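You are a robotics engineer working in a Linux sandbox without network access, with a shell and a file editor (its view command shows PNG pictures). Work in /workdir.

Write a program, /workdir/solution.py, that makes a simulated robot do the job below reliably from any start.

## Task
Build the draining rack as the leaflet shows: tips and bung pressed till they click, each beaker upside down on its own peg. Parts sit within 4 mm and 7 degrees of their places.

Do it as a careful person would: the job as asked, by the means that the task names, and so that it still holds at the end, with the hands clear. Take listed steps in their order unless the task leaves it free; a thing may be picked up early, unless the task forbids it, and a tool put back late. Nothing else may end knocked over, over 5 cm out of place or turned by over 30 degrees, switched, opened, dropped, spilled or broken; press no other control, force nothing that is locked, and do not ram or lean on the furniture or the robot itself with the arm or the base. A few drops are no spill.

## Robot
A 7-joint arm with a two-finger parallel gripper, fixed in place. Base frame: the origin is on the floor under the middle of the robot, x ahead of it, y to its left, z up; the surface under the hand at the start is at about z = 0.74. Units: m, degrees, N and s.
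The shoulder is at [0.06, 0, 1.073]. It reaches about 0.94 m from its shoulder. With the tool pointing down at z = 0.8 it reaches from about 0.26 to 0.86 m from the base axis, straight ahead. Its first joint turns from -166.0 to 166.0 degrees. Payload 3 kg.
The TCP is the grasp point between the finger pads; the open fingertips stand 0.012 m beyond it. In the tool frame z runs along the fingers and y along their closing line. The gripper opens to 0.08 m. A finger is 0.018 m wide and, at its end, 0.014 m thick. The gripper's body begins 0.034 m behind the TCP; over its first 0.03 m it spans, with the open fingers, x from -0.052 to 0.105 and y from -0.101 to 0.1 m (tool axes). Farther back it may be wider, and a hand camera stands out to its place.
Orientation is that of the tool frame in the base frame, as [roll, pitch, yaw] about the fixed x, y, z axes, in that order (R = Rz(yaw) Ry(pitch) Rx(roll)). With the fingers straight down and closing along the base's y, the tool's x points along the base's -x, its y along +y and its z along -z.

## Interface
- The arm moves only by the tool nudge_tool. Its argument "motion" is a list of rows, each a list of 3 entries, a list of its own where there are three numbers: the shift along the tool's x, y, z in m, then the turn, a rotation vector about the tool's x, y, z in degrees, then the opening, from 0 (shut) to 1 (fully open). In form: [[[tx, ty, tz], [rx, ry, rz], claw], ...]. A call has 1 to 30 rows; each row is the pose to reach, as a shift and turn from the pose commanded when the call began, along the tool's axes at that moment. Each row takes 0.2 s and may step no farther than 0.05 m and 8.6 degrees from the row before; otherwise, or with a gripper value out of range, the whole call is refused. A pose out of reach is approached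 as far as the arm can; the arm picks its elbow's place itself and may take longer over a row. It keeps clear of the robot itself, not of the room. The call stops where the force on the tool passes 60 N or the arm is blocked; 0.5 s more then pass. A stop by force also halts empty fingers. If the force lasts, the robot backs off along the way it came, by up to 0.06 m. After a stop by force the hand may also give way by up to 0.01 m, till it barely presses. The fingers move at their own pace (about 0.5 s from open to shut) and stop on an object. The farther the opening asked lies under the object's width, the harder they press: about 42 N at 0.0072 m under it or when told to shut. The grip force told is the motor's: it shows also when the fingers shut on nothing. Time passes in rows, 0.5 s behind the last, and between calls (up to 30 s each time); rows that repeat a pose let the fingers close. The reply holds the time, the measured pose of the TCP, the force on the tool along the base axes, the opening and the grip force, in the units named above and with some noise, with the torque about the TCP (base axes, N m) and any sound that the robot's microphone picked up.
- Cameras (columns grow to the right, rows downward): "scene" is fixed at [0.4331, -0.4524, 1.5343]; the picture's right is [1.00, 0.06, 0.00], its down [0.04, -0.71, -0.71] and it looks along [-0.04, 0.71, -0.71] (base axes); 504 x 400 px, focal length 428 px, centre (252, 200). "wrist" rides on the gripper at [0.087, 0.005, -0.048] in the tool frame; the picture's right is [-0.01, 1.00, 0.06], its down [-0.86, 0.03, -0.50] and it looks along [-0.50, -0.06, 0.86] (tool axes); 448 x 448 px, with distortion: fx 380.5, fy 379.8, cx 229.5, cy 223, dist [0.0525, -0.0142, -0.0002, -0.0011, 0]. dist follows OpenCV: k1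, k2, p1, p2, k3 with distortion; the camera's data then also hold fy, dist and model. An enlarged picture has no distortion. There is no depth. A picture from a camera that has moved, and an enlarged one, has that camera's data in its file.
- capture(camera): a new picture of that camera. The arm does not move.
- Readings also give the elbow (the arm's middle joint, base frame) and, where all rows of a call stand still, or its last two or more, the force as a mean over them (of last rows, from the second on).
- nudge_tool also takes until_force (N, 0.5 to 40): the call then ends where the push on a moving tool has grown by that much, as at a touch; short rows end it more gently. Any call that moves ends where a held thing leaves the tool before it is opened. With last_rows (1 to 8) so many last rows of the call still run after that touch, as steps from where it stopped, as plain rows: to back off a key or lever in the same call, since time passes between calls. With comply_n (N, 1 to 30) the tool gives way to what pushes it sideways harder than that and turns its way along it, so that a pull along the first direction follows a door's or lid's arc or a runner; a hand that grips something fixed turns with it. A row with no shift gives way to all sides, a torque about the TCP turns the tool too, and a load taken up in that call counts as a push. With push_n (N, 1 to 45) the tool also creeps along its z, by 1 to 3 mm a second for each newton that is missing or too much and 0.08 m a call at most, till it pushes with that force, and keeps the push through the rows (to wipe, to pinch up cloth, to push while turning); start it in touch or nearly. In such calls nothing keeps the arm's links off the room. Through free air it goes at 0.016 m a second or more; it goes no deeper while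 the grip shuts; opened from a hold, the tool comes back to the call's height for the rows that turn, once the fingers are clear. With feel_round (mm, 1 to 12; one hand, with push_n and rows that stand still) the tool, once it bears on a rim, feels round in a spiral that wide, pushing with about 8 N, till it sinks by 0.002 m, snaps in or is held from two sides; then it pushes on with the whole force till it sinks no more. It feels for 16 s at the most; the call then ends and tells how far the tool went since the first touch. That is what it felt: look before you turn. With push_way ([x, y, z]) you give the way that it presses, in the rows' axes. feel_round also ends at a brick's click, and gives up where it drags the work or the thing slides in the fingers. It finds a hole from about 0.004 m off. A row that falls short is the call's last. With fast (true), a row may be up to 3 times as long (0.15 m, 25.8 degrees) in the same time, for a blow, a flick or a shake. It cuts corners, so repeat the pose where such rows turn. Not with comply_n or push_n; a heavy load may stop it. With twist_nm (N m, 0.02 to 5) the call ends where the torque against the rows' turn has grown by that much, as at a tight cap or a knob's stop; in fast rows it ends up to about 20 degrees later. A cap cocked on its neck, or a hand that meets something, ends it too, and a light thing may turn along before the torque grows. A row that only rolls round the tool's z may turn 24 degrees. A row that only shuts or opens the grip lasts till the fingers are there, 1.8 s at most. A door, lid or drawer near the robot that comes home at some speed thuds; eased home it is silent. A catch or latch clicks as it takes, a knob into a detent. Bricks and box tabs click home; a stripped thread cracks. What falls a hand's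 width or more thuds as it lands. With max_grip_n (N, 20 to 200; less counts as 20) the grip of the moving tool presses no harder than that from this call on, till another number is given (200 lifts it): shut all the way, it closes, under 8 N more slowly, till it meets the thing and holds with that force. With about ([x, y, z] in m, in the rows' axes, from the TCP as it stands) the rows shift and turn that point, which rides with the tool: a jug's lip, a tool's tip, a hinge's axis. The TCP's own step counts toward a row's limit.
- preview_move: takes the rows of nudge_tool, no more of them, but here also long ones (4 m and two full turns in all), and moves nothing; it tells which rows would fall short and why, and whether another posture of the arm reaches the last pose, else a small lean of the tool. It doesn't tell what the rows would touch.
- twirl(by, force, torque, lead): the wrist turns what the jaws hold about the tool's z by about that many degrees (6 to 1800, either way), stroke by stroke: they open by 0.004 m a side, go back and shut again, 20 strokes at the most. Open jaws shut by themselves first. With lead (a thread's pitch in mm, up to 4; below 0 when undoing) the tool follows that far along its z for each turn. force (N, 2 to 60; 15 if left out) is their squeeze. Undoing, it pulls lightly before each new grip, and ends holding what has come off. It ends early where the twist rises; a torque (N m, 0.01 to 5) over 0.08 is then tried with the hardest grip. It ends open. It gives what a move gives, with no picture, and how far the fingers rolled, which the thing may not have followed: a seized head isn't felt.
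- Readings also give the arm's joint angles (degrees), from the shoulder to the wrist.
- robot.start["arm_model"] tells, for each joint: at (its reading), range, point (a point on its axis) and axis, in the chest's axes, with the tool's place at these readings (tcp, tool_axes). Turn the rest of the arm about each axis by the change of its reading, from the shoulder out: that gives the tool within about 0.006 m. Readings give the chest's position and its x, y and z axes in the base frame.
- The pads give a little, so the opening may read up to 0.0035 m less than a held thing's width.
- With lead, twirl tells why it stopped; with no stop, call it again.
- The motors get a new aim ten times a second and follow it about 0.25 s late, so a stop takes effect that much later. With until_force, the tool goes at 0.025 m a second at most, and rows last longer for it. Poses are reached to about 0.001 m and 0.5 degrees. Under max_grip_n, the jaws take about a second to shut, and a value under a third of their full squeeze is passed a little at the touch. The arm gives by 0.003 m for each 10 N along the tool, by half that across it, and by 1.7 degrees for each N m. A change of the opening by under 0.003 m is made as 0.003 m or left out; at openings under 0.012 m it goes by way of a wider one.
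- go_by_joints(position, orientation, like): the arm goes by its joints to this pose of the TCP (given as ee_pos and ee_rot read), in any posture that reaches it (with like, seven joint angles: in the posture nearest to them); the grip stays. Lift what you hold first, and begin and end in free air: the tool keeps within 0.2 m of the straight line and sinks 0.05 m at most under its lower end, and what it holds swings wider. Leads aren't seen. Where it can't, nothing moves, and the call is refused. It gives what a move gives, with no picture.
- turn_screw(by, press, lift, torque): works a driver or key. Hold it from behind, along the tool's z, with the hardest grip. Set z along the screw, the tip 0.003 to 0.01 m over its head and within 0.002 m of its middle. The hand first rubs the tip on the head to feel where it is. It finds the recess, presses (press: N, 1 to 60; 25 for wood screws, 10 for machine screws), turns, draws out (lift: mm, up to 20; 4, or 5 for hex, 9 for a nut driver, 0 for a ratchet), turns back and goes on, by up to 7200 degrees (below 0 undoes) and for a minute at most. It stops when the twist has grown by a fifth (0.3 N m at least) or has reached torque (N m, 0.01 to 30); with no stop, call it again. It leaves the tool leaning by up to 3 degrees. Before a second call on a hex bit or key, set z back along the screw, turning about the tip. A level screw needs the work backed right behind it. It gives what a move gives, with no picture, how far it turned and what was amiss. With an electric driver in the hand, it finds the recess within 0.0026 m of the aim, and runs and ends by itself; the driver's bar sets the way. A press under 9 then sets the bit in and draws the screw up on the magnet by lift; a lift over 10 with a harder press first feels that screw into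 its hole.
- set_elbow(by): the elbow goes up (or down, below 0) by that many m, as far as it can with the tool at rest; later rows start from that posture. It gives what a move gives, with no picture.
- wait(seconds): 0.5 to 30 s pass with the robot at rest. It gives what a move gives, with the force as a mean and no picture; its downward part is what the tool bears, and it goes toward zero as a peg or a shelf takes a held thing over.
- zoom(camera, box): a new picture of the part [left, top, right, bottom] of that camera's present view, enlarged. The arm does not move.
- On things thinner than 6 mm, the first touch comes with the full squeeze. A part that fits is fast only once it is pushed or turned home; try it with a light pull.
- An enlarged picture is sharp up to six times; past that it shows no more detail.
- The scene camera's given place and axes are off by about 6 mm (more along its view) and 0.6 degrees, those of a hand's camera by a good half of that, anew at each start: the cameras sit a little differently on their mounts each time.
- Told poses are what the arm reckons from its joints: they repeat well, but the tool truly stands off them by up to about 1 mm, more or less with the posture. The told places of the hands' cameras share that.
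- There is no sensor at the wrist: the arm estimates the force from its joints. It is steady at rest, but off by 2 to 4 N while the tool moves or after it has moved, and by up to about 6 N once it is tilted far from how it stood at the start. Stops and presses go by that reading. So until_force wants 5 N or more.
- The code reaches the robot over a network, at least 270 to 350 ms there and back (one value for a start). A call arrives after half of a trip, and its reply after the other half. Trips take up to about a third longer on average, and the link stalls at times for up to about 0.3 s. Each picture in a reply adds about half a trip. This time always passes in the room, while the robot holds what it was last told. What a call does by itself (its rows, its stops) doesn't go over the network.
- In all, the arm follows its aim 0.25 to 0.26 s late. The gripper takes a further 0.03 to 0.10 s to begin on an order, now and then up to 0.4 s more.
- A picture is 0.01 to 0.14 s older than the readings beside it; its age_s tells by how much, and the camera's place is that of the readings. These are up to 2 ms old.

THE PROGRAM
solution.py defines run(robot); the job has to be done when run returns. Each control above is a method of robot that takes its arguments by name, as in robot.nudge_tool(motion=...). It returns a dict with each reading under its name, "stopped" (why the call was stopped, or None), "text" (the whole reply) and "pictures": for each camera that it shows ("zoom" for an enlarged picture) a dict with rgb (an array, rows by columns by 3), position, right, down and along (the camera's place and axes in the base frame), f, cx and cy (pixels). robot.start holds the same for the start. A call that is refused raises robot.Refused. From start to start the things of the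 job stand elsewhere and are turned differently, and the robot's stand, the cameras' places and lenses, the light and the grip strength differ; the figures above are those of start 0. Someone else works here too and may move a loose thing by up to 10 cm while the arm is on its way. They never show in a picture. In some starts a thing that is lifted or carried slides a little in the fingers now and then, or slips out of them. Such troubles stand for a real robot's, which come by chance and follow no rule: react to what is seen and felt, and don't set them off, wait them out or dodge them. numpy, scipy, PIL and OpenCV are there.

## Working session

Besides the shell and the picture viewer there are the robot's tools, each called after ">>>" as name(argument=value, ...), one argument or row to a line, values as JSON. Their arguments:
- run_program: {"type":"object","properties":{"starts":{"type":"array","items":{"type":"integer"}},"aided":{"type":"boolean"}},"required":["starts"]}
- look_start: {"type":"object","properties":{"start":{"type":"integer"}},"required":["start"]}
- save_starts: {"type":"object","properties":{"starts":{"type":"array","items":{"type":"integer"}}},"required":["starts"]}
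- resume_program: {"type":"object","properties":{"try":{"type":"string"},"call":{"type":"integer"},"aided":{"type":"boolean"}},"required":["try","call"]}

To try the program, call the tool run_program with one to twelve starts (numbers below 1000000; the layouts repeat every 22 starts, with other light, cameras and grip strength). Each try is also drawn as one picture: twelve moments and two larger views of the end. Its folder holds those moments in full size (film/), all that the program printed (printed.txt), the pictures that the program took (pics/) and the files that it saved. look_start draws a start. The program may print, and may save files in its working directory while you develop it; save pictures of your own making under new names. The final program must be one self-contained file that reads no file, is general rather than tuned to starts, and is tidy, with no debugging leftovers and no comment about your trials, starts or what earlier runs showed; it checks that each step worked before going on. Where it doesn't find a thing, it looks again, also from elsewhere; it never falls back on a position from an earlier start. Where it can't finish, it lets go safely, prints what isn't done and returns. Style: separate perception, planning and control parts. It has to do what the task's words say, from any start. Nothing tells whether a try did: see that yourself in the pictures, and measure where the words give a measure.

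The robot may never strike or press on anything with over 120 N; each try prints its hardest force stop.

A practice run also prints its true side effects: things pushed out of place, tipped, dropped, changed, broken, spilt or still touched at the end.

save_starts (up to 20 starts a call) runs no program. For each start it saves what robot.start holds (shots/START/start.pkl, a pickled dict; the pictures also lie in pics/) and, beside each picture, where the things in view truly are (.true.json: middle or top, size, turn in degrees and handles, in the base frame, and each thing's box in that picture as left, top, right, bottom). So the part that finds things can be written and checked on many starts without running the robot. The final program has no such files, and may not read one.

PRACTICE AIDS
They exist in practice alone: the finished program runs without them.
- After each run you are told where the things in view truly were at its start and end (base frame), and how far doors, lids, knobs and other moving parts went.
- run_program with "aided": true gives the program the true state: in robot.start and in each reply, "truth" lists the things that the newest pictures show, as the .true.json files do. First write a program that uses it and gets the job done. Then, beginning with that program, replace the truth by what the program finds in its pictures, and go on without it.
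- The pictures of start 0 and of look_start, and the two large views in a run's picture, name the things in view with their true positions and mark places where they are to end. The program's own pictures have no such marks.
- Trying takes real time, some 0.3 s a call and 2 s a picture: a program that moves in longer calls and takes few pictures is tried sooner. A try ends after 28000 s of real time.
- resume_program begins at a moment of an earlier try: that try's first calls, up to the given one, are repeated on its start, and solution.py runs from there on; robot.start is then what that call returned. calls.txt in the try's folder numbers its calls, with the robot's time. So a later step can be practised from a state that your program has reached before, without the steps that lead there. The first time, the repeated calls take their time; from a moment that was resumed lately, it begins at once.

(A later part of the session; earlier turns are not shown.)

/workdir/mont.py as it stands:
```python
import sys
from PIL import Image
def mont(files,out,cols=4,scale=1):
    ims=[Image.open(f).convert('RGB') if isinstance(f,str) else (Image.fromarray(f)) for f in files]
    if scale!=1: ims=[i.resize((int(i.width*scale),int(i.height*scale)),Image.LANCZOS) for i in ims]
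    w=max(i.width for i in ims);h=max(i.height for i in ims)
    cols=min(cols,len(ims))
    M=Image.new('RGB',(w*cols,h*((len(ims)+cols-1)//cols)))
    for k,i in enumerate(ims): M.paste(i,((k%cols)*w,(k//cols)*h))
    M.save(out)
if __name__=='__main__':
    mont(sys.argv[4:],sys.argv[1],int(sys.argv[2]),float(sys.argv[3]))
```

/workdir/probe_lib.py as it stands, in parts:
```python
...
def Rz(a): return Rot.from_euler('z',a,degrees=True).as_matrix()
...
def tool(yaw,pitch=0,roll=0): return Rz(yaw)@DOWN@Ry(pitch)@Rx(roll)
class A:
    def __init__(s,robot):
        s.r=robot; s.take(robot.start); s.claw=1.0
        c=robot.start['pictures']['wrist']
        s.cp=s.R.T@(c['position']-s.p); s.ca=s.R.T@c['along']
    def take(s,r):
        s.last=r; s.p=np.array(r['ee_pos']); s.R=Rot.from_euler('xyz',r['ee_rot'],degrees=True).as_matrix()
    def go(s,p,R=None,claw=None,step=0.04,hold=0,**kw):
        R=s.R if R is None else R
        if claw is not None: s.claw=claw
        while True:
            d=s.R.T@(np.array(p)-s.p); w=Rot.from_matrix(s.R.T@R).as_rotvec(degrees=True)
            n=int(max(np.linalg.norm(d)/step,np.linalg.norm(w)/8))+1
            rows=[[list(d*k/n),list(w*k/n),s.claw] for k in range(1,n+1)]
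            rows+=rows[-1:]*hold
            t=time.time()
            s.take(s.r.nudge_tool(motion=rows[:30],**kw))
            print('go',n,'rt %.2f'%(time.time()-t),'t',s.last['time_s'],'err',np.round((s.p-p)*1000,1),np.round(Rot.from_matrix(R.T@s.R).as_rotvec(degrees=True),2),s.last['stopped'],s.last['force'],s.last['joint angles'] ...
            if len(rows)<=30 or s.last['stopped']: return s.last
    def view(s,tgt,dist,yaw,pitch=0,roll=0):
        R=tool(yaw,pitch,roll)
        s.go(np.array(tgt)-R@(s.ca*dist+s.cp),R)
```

View /workdir/pics/a.png

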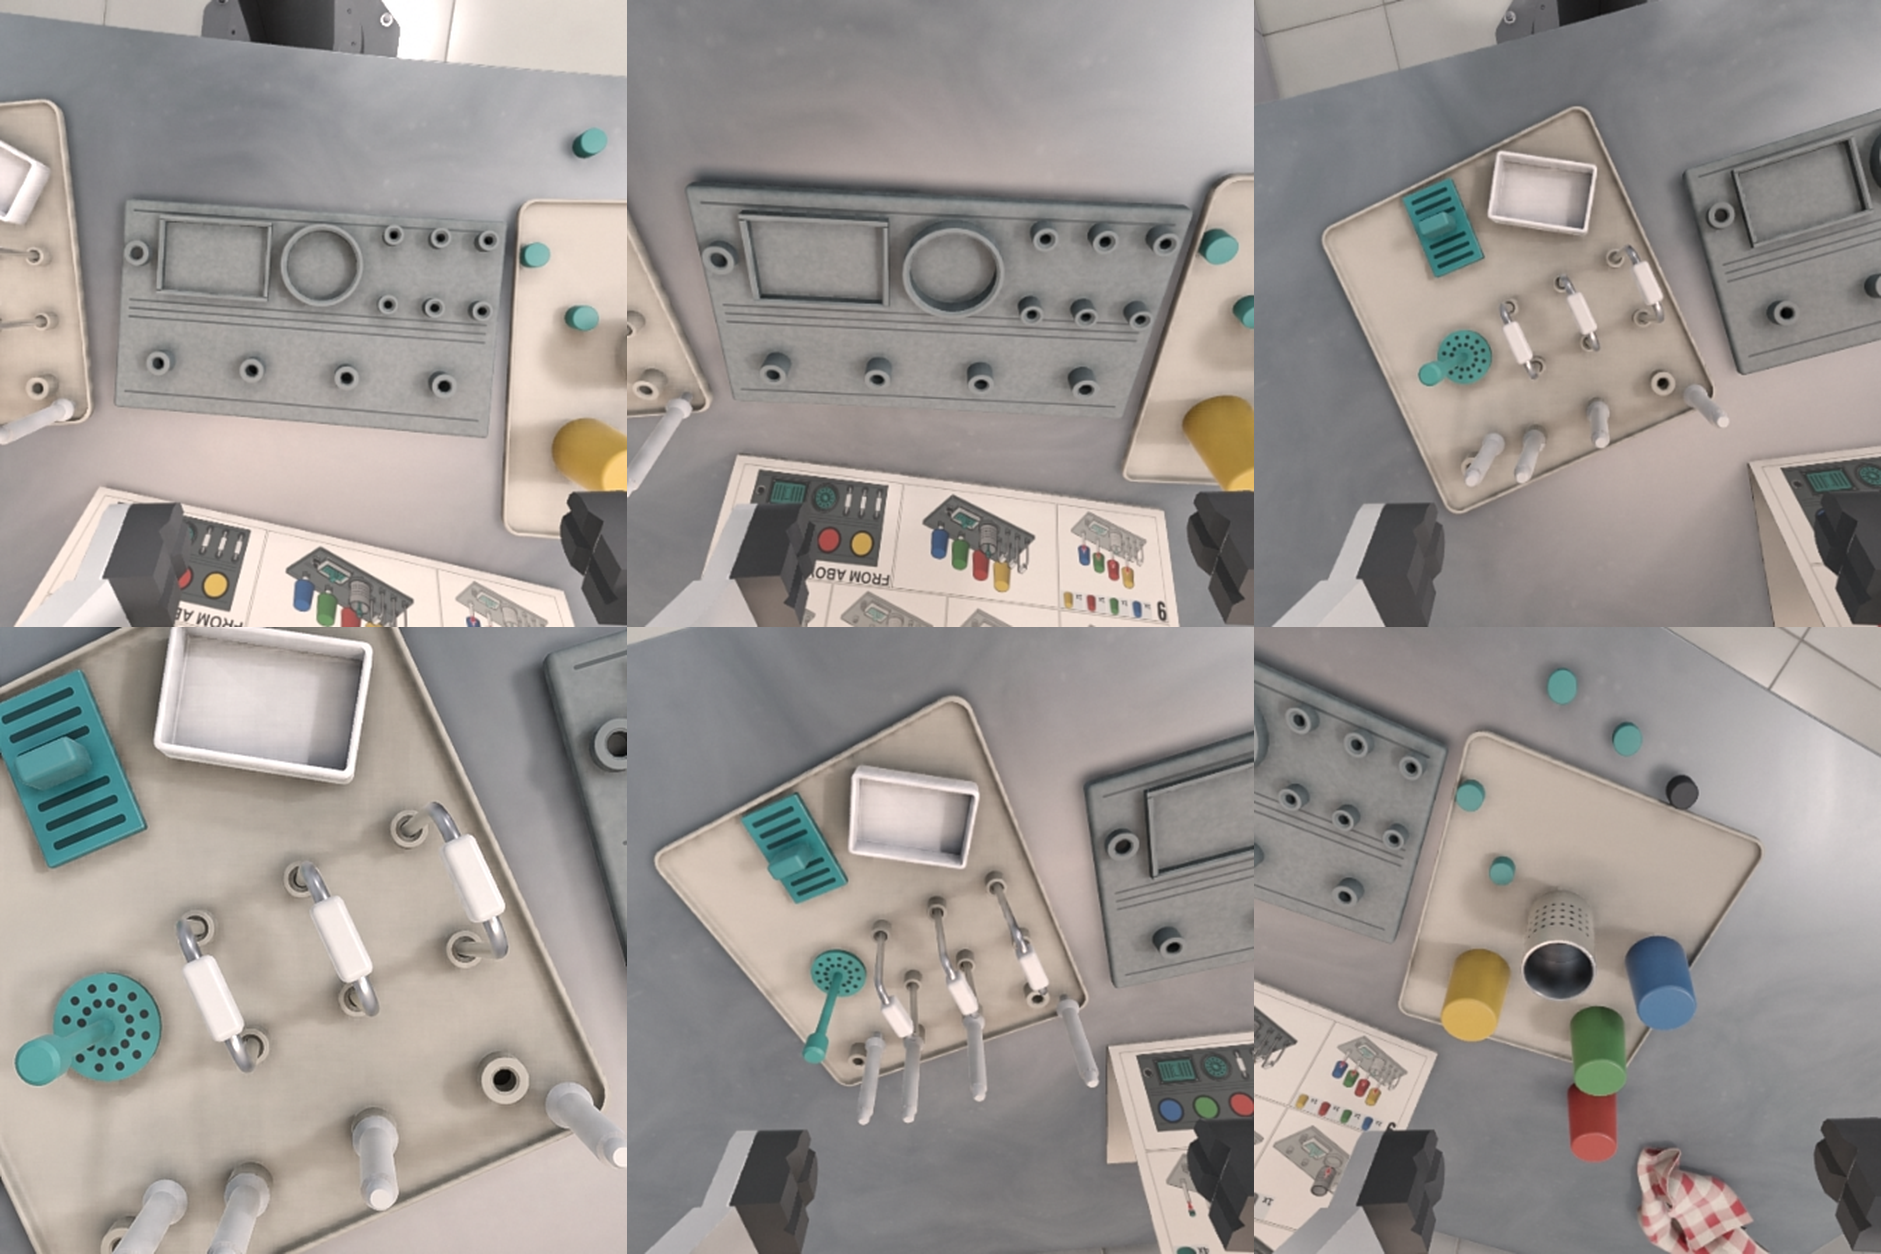

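View /workdir/pics/b.png

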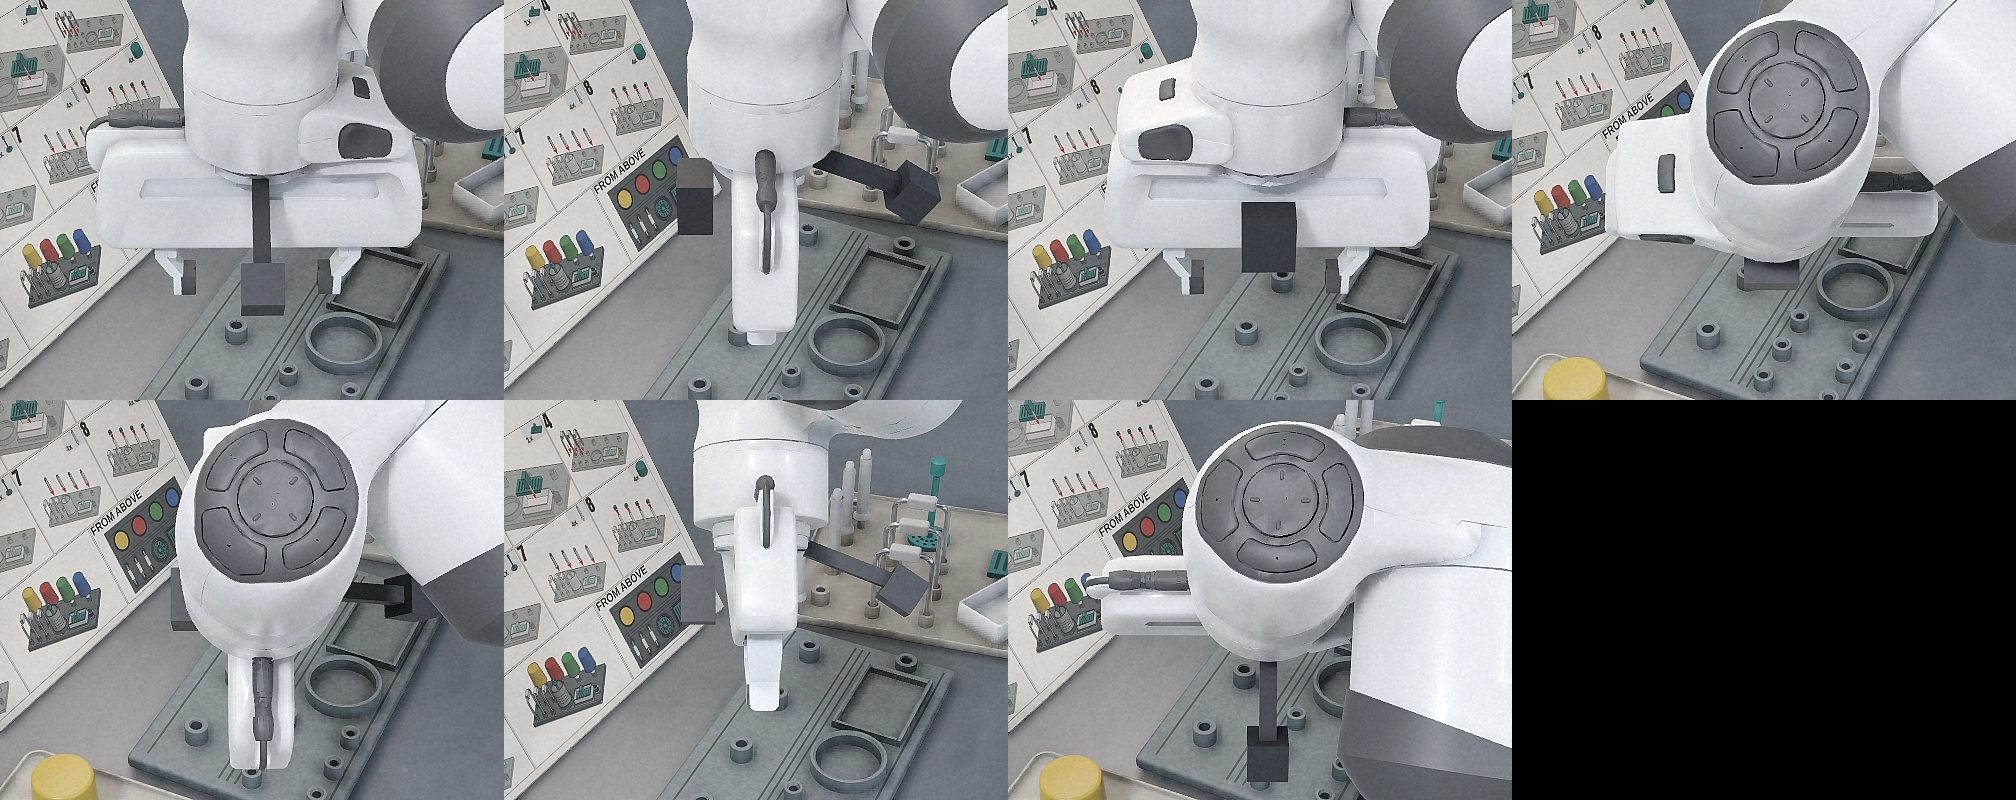

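```bash
cd /workdir; cat >> probe_lib.py <<'E'
    def shot(s,tag,tgt=None,size=None,cam='wrist'):
        if not hasattr(s,'log'): s.log=[]
        if tgt is None:
            p=s.r.capture(camera=cam)['pictures'][cam]
        else:
            c=s.r.start['pictures'][cam]
            C=np.array([c['right'],c['down'],c['along']]).T; o=c['position']
            if cam=='wrist':
                R0=Rot.from_euler('xyz',s.r.start['ee_rot'],degrees=True).as_matrix()
                C=s.R@R0.T@C; o=s.p+s.R@s.cp
            q=C.T@(np.array(tgt)-o); u=c['cx']+c['f']*q[0]/q[2]; v=c['cy']+c['f']*q[1]/q[2]; h=min(max(c['f']*size/q[2]/2,37),199)
            H,W=c['rgb'].shape[:2]
            u=np.clip(u,h,W-h); v=np.clip(v,h,H-h)
            p=s.r.zoom(camera=cam,box=[u-h,v-h,u+h,v+h])['pictures']['zoom']
        s.log.append(dict(tag=tag,cam=cam,pic=dict(p),p=s.p,R=s.R,w=s.last['grip_width']))
    def save(s):
        pickle.dump(dict(log=s.log,start=dict(s.r.start)),open('log.pkl','wb'))
E
sed -i "s/^            print('go'/            s.verbose and print('go'/; s/^class A:/class A:\n    verbose=False/" probe_lib.py
cat probe_lib.py > solution.py; cat >> solution.py <<'E'
def run(robot):
    a=A(robot)
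    T=robot.start['truth']
    g=lambda n:[np.array(t['centre']) for t in T if t['name']==n]
    b=g('rack base')[0]; by=[t for t in T if t['name']=='rack base'][0]['yaw']
    az=np.degrees(np.arctan2(b[1],b[0]-.06))
    for yaw,pitch,d in [(0,30,0.36),(0,0,0.32),(-80,0,0.32),(0,-15,0.34),(80,0,0.32),(170,0,0.32),(170,20,0.32)]:
        a.view(b,d,az+yaw,pitch)
        a.shot('base')
        for x in (-0.1,0,0.1):
            for y in (-0.045,0.045):
                a.shot('basez',b+Rz(by)@[x,y,0],0.15)
    a.view(b,0.36,az+80,0)
    for yaw,pitch in [(0,-15),(-70,-10),(0,30)]:
      for n,k,sz in [('sponge dish',0,.12),('dish grate',0,.11),('plate hoop',0,.12),('pot insert',0,.13),('cup peg',0,.12)]:
        c=g(n)[k]; az=np.degrees(np.arctan2(c[1],c[0]-.06))
        a.view(c,0.33,az+yaw,pitch); a.shot(n,c,sz)
    for yaw,pitch in [(0,-15),(60,-10),(0,30)]:
      for n,c,sz in [('chopstick pot',g('chopstick pot')[0],.12),('blue beaker',g('blue beaker')[0],.11),('tips',[0.36,0.42,0.76],.16)]:
        az=np.degrees(np.arctan2(c[1],c[0]-.06))
        a.view(c,0.28,az+yaw,pitch); a.shot(n,c,sz)
    for cl in (1,0.5,0.25,0):
        a.go(a.p,claw=cl,hold=3); a.shot('fingers'); a.shot('fingersz',a.p,0.06)
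    a.verbose=True
    P=a.p.copy()+[0.03,0.02,0];R=tool(20)
    for k in range(5): a.go(P,R)
    P=P+[0,0,-0.05]
    for k in range(4): a.go(P,R)
    a.save()
E
```

```text
(no output)
```

>>> run_program(
  starts=[4],
  aided=true,
)

```text
start 4: the program ran to its end; ended at 136 s after 126 calls; force stops 0; side effects: none; picture: runs/004_start4/film.png
truly, at the start (base frame, m): rack base middle [0.535, 0.122, 0.762], turned -87.0 degrees; plate hoop middle [0.539, -0.111, 0.797], turned -78.0 degrees; plate hoop middle [0.549, -0.161, 0.797], turned -78.0 degrees; plate hoop middle [0.56, -0.212, 0.797], turned -78.0 degrees; cup peg middle [0.643, -0.08, 0.801], turned -116.0 degrees; yellow beaker middle [0.62, 0.377, 0.785], turned 139.0 degrees; cup peg middle [0.639, -0.165, 0.802], turned -78.0 degrees; red beaker middle [0.73, 0.556, 0.781], turned 161.0 degrees; cup peg middle [0.652, -0.226, 0.802], turned -78.0 degrees; green beaker middle [0.632, 0.51, 0.785], turned -46.0 degrees; cup peg middle [0.647, -0.262, 0.801], turned -179.0 degrees; blue beaker middle [0.533, 0.52, 0.785], turned -64.0 degrees; chopstick pot middle [0.53, 0.42, 0.791], turned 164.0 degrees; pot insert middle [0.566, -0.273, 0.803], turned 66.0 degrees; sponge dish middle [0.442, -0.169, 0.762], turned -112.0 degrees; dish grate middle [0.449, -0.264, 0.768], turned 9.0 degrees
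truly, at the end (base frame, m): rack base middle [0.535, 0.122, 0.762], turned -87.0 degrees; plate hoop middle [0.539, -0.111, 0.797], turned -78.0 degrees; plate hoop middle [0.549, -0.161, 0.797], turned -78.0 degrees; plate hoop middle [0.56, -0.212, 0.797], turned -78.0 degrees; cup peg middle [0.643, -0.08, 0.801], turned -116.0 degrees; yellow beaker middle [0.62, 0.377, 0.785], turned 139.0 degrees; cup peg middle [0.639, -0.165, 0.802], turned -78.0 degrees; red beaker middle [0.73, 0.556, 0.781], turned 161.0 degrees; cup peg middle [0.652, -0.226, 0.802], turned -78.0 degrees; green beaker middle [0.632, 0.51, 0.785], turned -46.0 degrees; cup peg middle [0.647, -0.262, 0.801], turned -179.0 degrees; blue beaker middle [0.533, 0.52, 0.785], turned -64.0 degrees; chopstick pot middle [0.53, 0.42, 0.791], turned 164.0 degrees; pot insert middle [0.566, -0.273, 0.803], turned 66.0 degrees; sponge dish middle [0.442, -0.169, 0.762], turned -112.0 degrees; dish grate middle [0.449, -0.264, 0.768], turned 9.0 degrees
go 6 rt 0.90 t 127.2 err [-0.2  0.5  1. ] [ 0.2  0.1 -0. ] None [0.2, 0.0, -1.7] [3.3, 25.7, 55.7, 115.9, -27.0, 52.4, 53.5] 0.0
go 1 rt 0.45 t 128.2 err [ 0.1 -0.7 -0.6] [-0.2 -0.1 -0.2] None [0.6, 0.4, -1.6] [3.0, 25.6, 55.7, 116.4, -27.0, 51.6, 53.2] 0.0
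go 1 rt 0.44 t 129.3 err [-0.5  0.7 -0.5] [-0.1 -0.1 -0.2] None [0.5, 0.6, -1.5] [3.2, 25.7, 55.7, 116.3, -27.0, 51.7, 53.4] 0.0
go 1 rt 0.45 t 130.3 err [-0.1 -0.2  0.5] [ 0.3 -0.2  0.3] None [-0.2, -0.2, -1.1] [3.4, 25.4, 55.5, 116.1, -27.1, 52.1, 53.9] 0.0
go 1 rt 0.42 t 131.3 err [ 1.3 -0.1  0.8] [-0.1  0.4 -0.2] None [0.3, 0.4, -1.5] [3.1, 25.9, 55.7, 115.7, -26.7, 52.4, 52.9] 0.0
go 2 rt 0.60 t 132.7 err [-0.7  0.3 -1.1] [-0.2 -0.2  0.3] None [0.7, 2.0, -1.1] [7.6, 30.3, 50.1, 117.3, -32.1, 46.6, 57.0] 0.0
go 1 rt 0.55 t 133.8 err [ 0.4 -0.2  0.3] [ 0.4 -0.2 -0.2] None [0.0, 1.6, -0.4] [7.7, 30.2, 50.0, 117.0, -32.3, 47.3, 56.6] 0.0
go 1 rt 0.43 t 134.8 err [-0.8  0.2  0. ] [-0.1  0.4 -0.2] None [0.2, 1.4, -0.6] [7.4, 30.5, 50.4, 117.0, -31.6, 47.3, 56.1] 0.0
go 1 rt 0.44 t 135.8 err [ 0.6 -0.2  0.1] [-0.2 -0.2  0.3] None [-0.4, 1.0, -0.1] [7.4, 30.2, 50.2, 117.2, -31.9, 46.7, 56.7] 0.0
```

```bash
cd /workdir; ls runs/004_start4; python3 - <<'E'
import pickle
from mont import mont
L=pickle.load(open('runs/004_start4/log.pkl','rb'))['log']
P=[e for e in L if not e['tag'].startswith('base')]
mont([e['pic']['rgb'] for e in P[:10]]+[e['pic']['rgb'] for e in P[15:17]],'pics/a.png',4,1.1)
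mont([e['pic']['rgb'] for e in [P[17],P[20],P[21],L[22]]+P[24:]],'pics/b.png',4,1.1)
E
```

```text
calls.txt
film
film.png
log.pkl
pics
printed.txt
solution.py
```

View /workdir/pics/a.png

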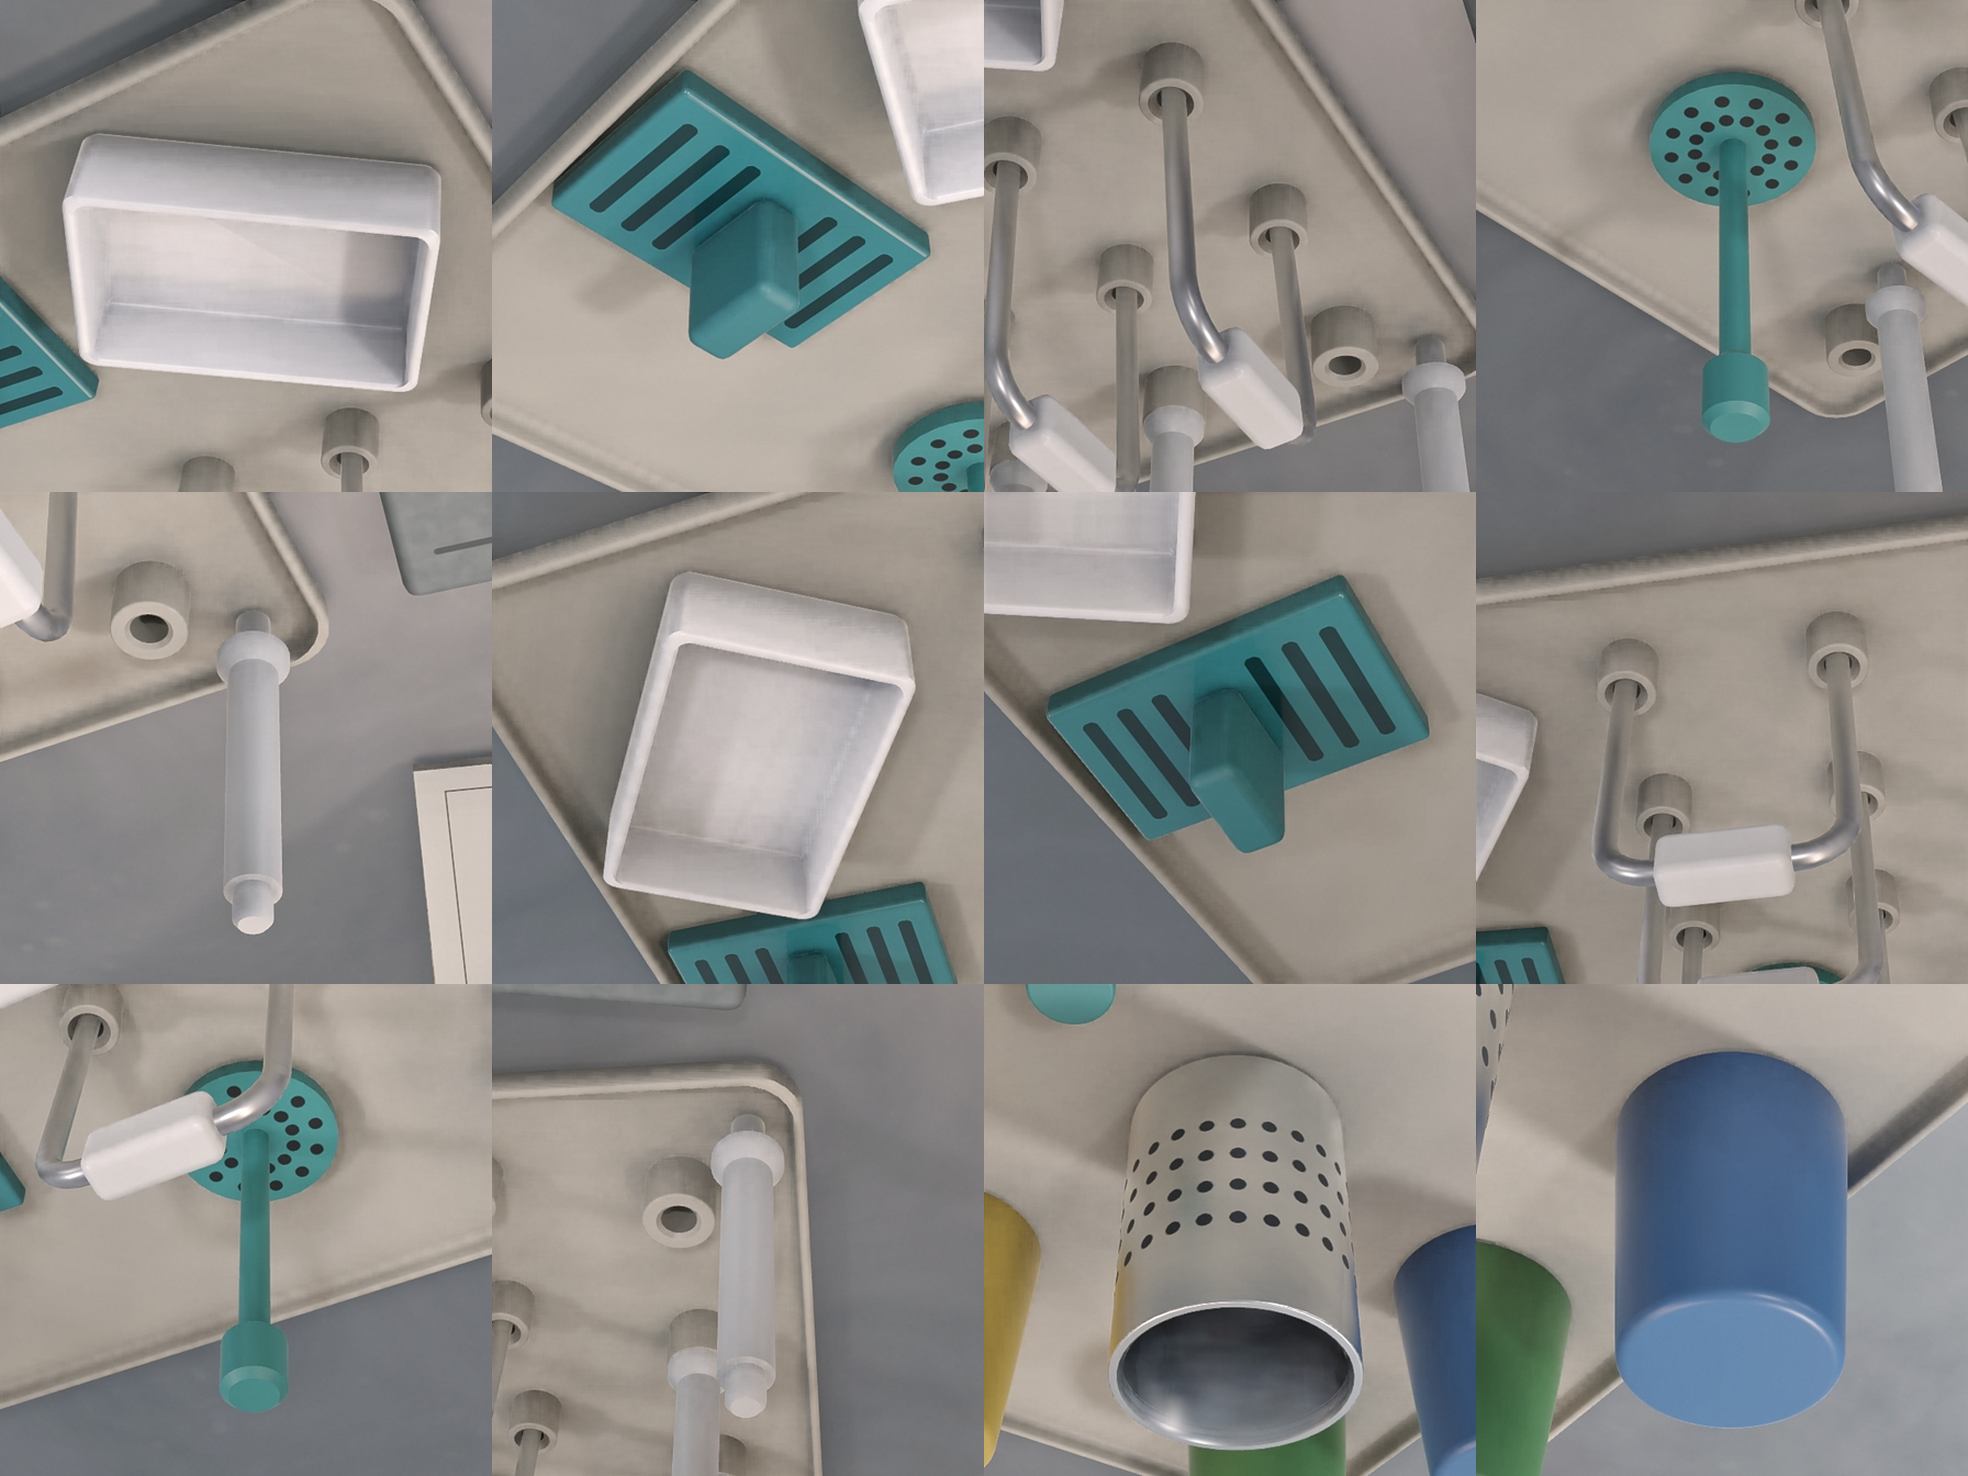

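View /workdir/pics/b.png

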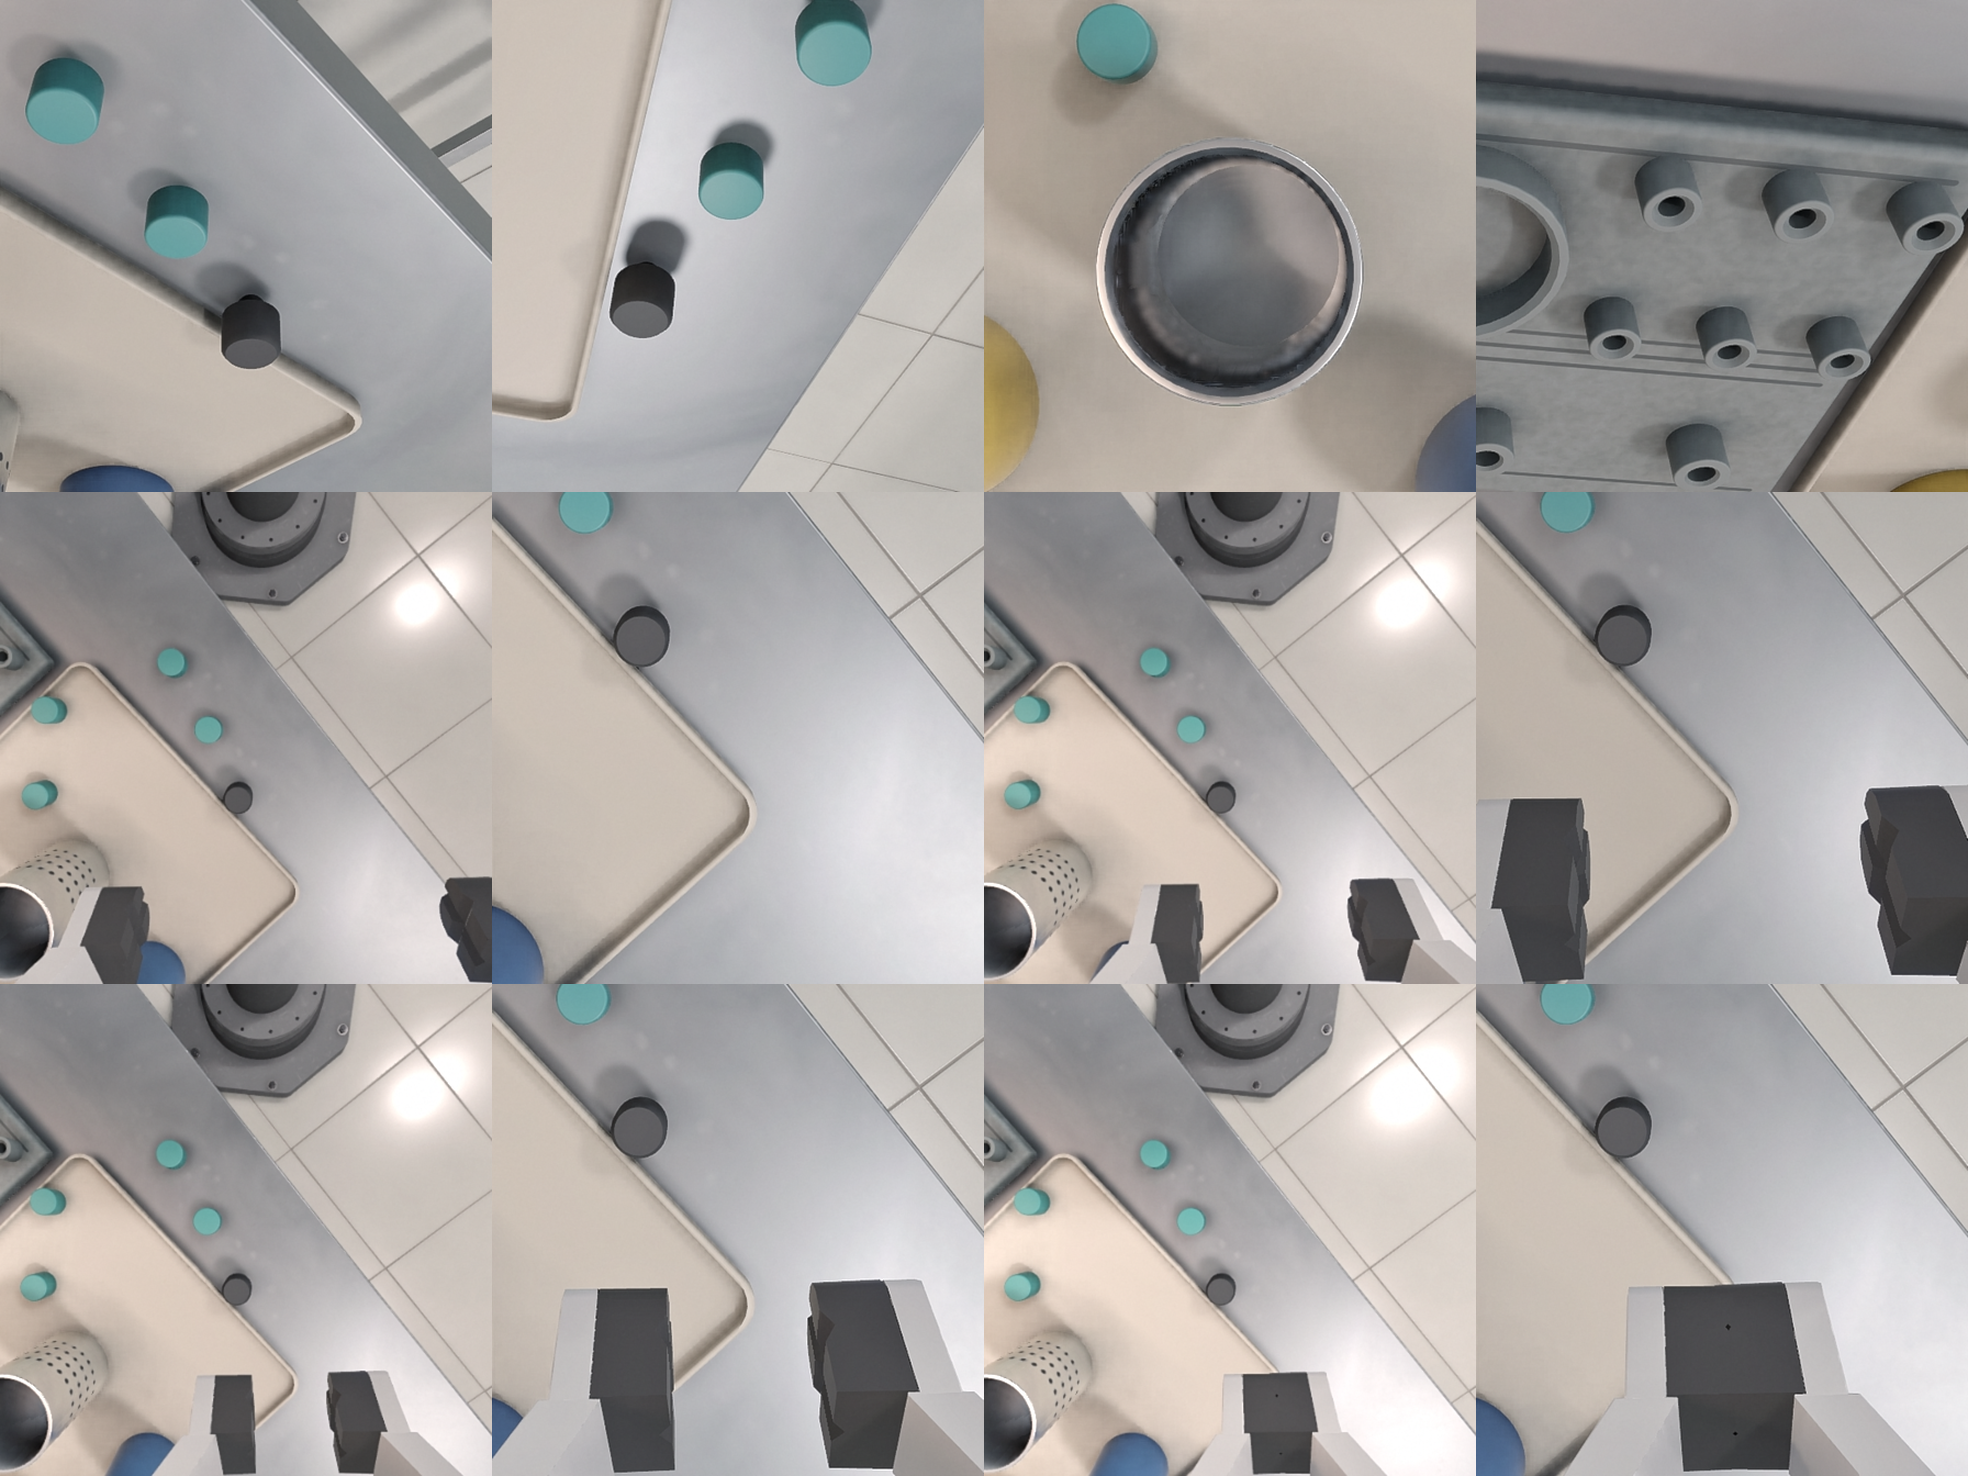

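```bash
cd /workdir; python3 - <<'E'
import pickle,numpy as np,cv2
from probe_lib import Rz
from PIL import Image
D=pickle.load(open('runs/004_start4/log.pkl','rb'));L=D['log']
s=0.33/0.32
xs=np.arange(-170,170,0.2);ys=np.arange(100,-100,-0.2)
X,Y=np.meshgrid(xs,ys)
out=[]
for h in (32,):
    P=np.stack([X,Y,X*0+h],-1)*s/1000@Rz(-87).T+[0.535,0.122,0.746]
    im=np.zeros(X.shape+(3,),np.uint8);best=np.full(X.shape,1e9)
    for e in L[1:7]:
        c=e['pic'];q=(P-c['position'])@np.array([c['right'],c['down'],c['along']]).T
        u=c['cx']+c['f']*q[...,0]/q[...,2];v=c['cy']+c['f']*q[...,1]/q[...,2]
        d=np.maximum(abs(u-224),abs(v-224));r=cv2.remap(c['rgb'],u.astype('f'),v.astype('f'),cv2.INTER_CUBIC)
        m=d<best;im[m]=r[m];best[m]=d[m]
    for x in range(-160,161,10):
        i=int((x+170)*5);cv2.line(im,(i,0),(i,15),(255,0,0));cv2.putText(im,str(x),(i-12,28),0,0.35,(255,255,0))
        for y in range(-90,91,10): cv2.circle(im,(i,int((100-y)*5)),1,(255,0,0))
    for y in range(-90,91,10): cv2.putText(im,str(y),(2,int((100-y)*5)+4),0,0.35,(255,255,0))
Image.fromarray(im).save('pics/a.png')
# pixel-centre convention: compare zoom with full picture
for k in (0,7,14):
  c=L[k]['pic']
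  for e in L[k+1:k+7:2]:
    z=e['pic'];u,v=np.meshgrid(np.arange(448.),np.arange(448.))
    x=(u-z['cx'])/z['f'];y=(v-z['cy'])/z['f']
    uv,_=cv2.projectPoints(np.stack([x,y,x*0+1],-1).reshape(-1,3),np.zeros(3),np.zeros(3),np.array([[c['f'],0,c['cx']],[0,c['fy'],c['cy']],[0,0,1]]),np.array(c['dist']))
    uv=uv.reshape(448,448,2).astype('f')
    r=cv2.remap(c['rgb'],uv[...,0],uv[...,1],cv2.INTER_CUBIC)
    g=lambda a:cv2.GaussianBlur(a.astype('f').mean(2),(0,0),2)
    W=np.eye(2,3,dtype='f');cc,W=cv2.findTransformECC(g(z['rgb']),g(r),W,cv2.MOTION_TRANSLATION)
    print('zoom %.2f'%(z['f']/c['f']),W[:,2],'expected if corner convention',0.5-0.5*z['f']/c['f'])
E
```

```text
zoom 3.02 [-0.05841389 -0.0821352 ] expected if corner convention -1.0077120822622108
zoom 3.06 [-0.044948   -0.23591265] expected if corner convention -1.0304198800342756
zoom 3.12 [-0.16077904 -0.7279585 ] expected if corner convention -1.0609825764067409
zoom 2.57 [-0.6165883 -0.8855791] expected if corner convention -0.7873464724364465
zoom 2.53 [-0.22145765 -1.0161505 ] expected if corner convention -0.7649243073407597
zoom 2.50 [-0.30364212 -0.7784469 ] expected if corner convention -0.7520708369037419
zoom 2.23 [-0.95638514  2.2023299 ] expected if corner convention -0.6165381319622965
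zoom 2.68 [-0.5115151 -0.7004253] expected if corner convention -0.8383319051699514
zoom 3.13 [-0.60249645 -0.6560001 ] expected if corner convention -1.06269637246501
```

View /workdir/pics/a.png

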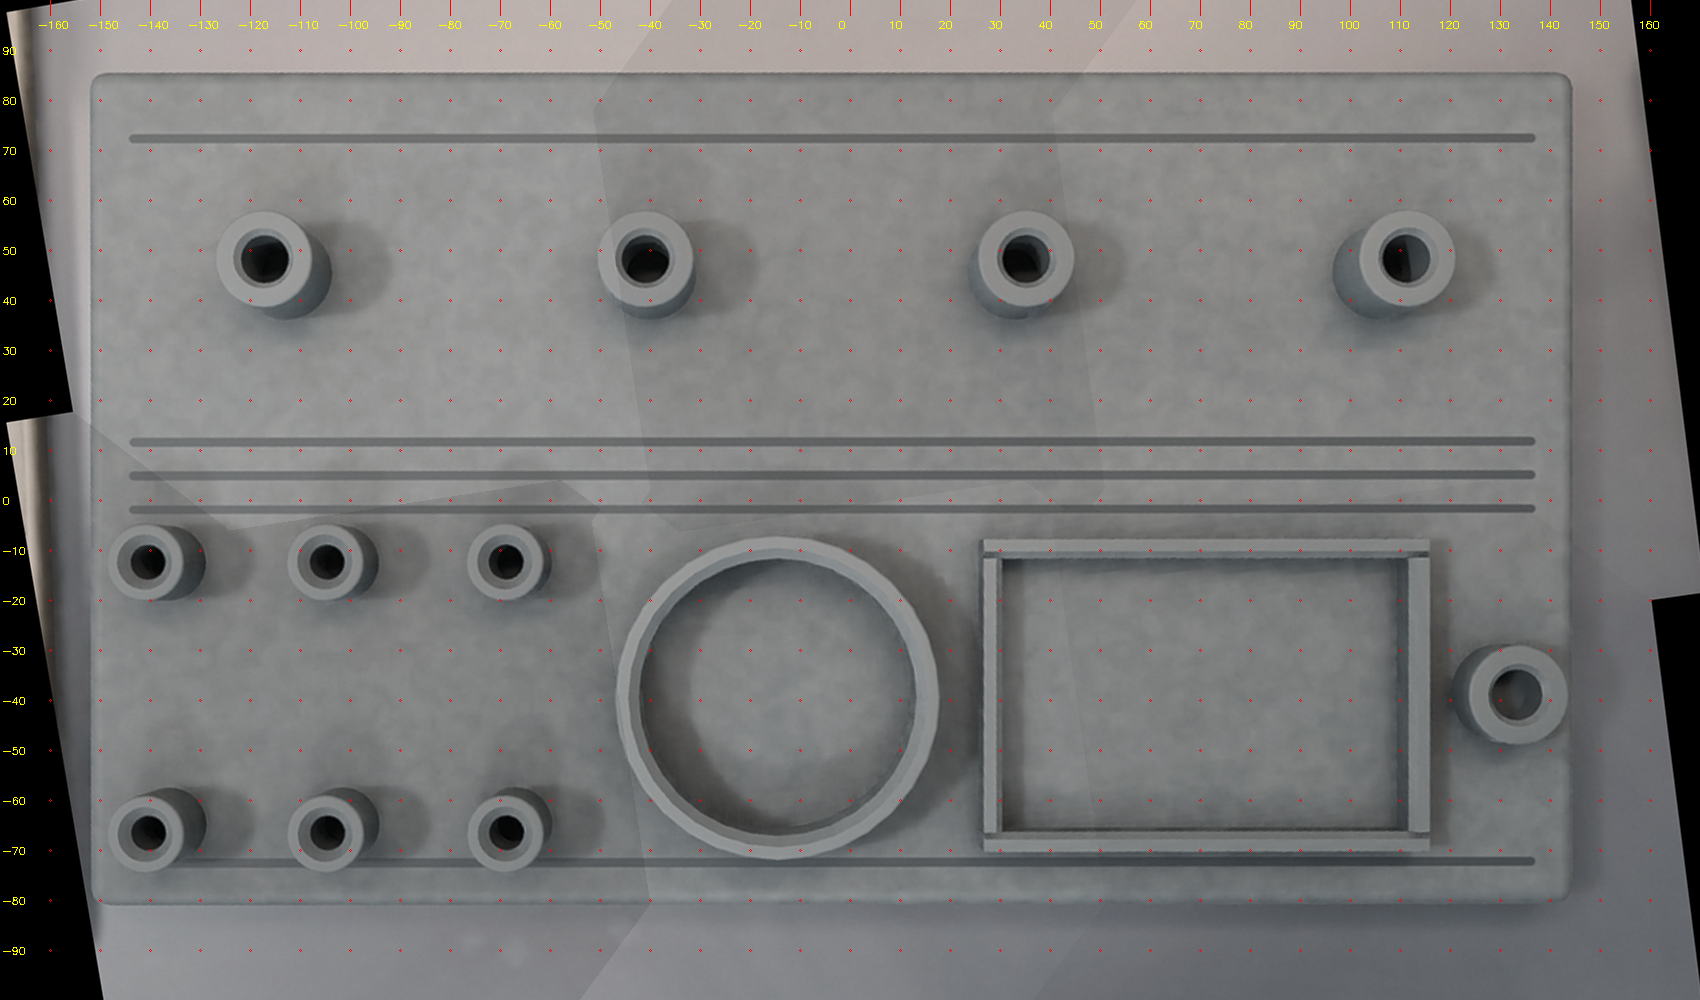

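```bash
cd /workdir; python3 mont.py pics/a.png 5 0.9 $(for i in $(seq 0 19); do echo shots/$i/pics/000_wrist.png; done); python3 - <<'E'
import pickle,numpy as np
from scipy.spatial.transform import Rotation as Rot
np.set_printoptions(precision=3,suppress=True)
for s in range(0,20,2):
    d=pickle.load(open(f'/workdir/shots/{s}/start.pkl','rb'));c=d['pictures']['wrist']
    R=Rot.from_euler('xyz',d['ee_rot'],degrees=True).as_matrix()
    print(s,R.T@(c['position']-d['ee_pos']),R.T@c['along'],c['f'],c['cx'],c['cy'],c['dist'],d['pictures']['scene']['f'],'dist' in d['pictures']['scene'])
E
```

```text
0 [ 0.087  0.007 -0.049] [-0.503 -0.058  0.863] 380.5 229.5 223.0 [ 0.052 -0.014 -0.    -0.001  0.   ] 428.4 False
2 [ 0.094  0.007 -0.053] [-0.621  0.011  0.783] 399.2 219.5 226.4 [ 0.007 -0.007 -0.    -0.002  0.   ] 444.8 False
4 [ 0.087 -0.004 -0.05 ] [-0.532 -0.063  0.844] 350.1 215.4 222.7 [ 0.044  0.001 -0.002  0.     0.   ] 468.6 False
6 [ 0.086  0.004 -0.05 ] [-0.619 -0.004  0.785] 417.0 233.2 223.5 [ 0.002 -0.003 -0.001 -0.001  0.   ] 488.6 False
8 [ 0.084  0.004 -0.05 ] [-0.56  -0.058  0.826] 365.6 218.6 224.3 [-0.003  0.021  0.     0.001  0.   ] 549.5 False
10 [ 0.09   0.003 -0.053] [-0.627 -0.042  0.778] 395.8 222.1 219.1 [ 0.067 -0.014  0.    -0.     0.   ] 423.0 False
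12 [ 0.085 -0.    -0.051] [-0.539 -0.036  0.841] 362.3 210.6 228.9 [ 0.033 -0.032  0.     0.     0.   ] 381.0 False
14 [ 0.092  0.007 -0.05 ] [-0.596  0.026  0.803] 359.6 233.7 230.6 [ 0.045 -0.02   0.001  0.001  0.   ] 503.1 False
16 [ 0.092  0.003 -0.054] [-0.524  0.005  0.851] 352.5 226.9 219.1 [ 0.008 -0.027  0.    -0.001  0.   ] 441.8 False
18 [ 0.094  0.007 -0.052] [-0.516 -0.041  0.856] 418.2 216.8 237.4 [ 0.027  0.004  0.001 -0.     0.   ] 549.5 False
```

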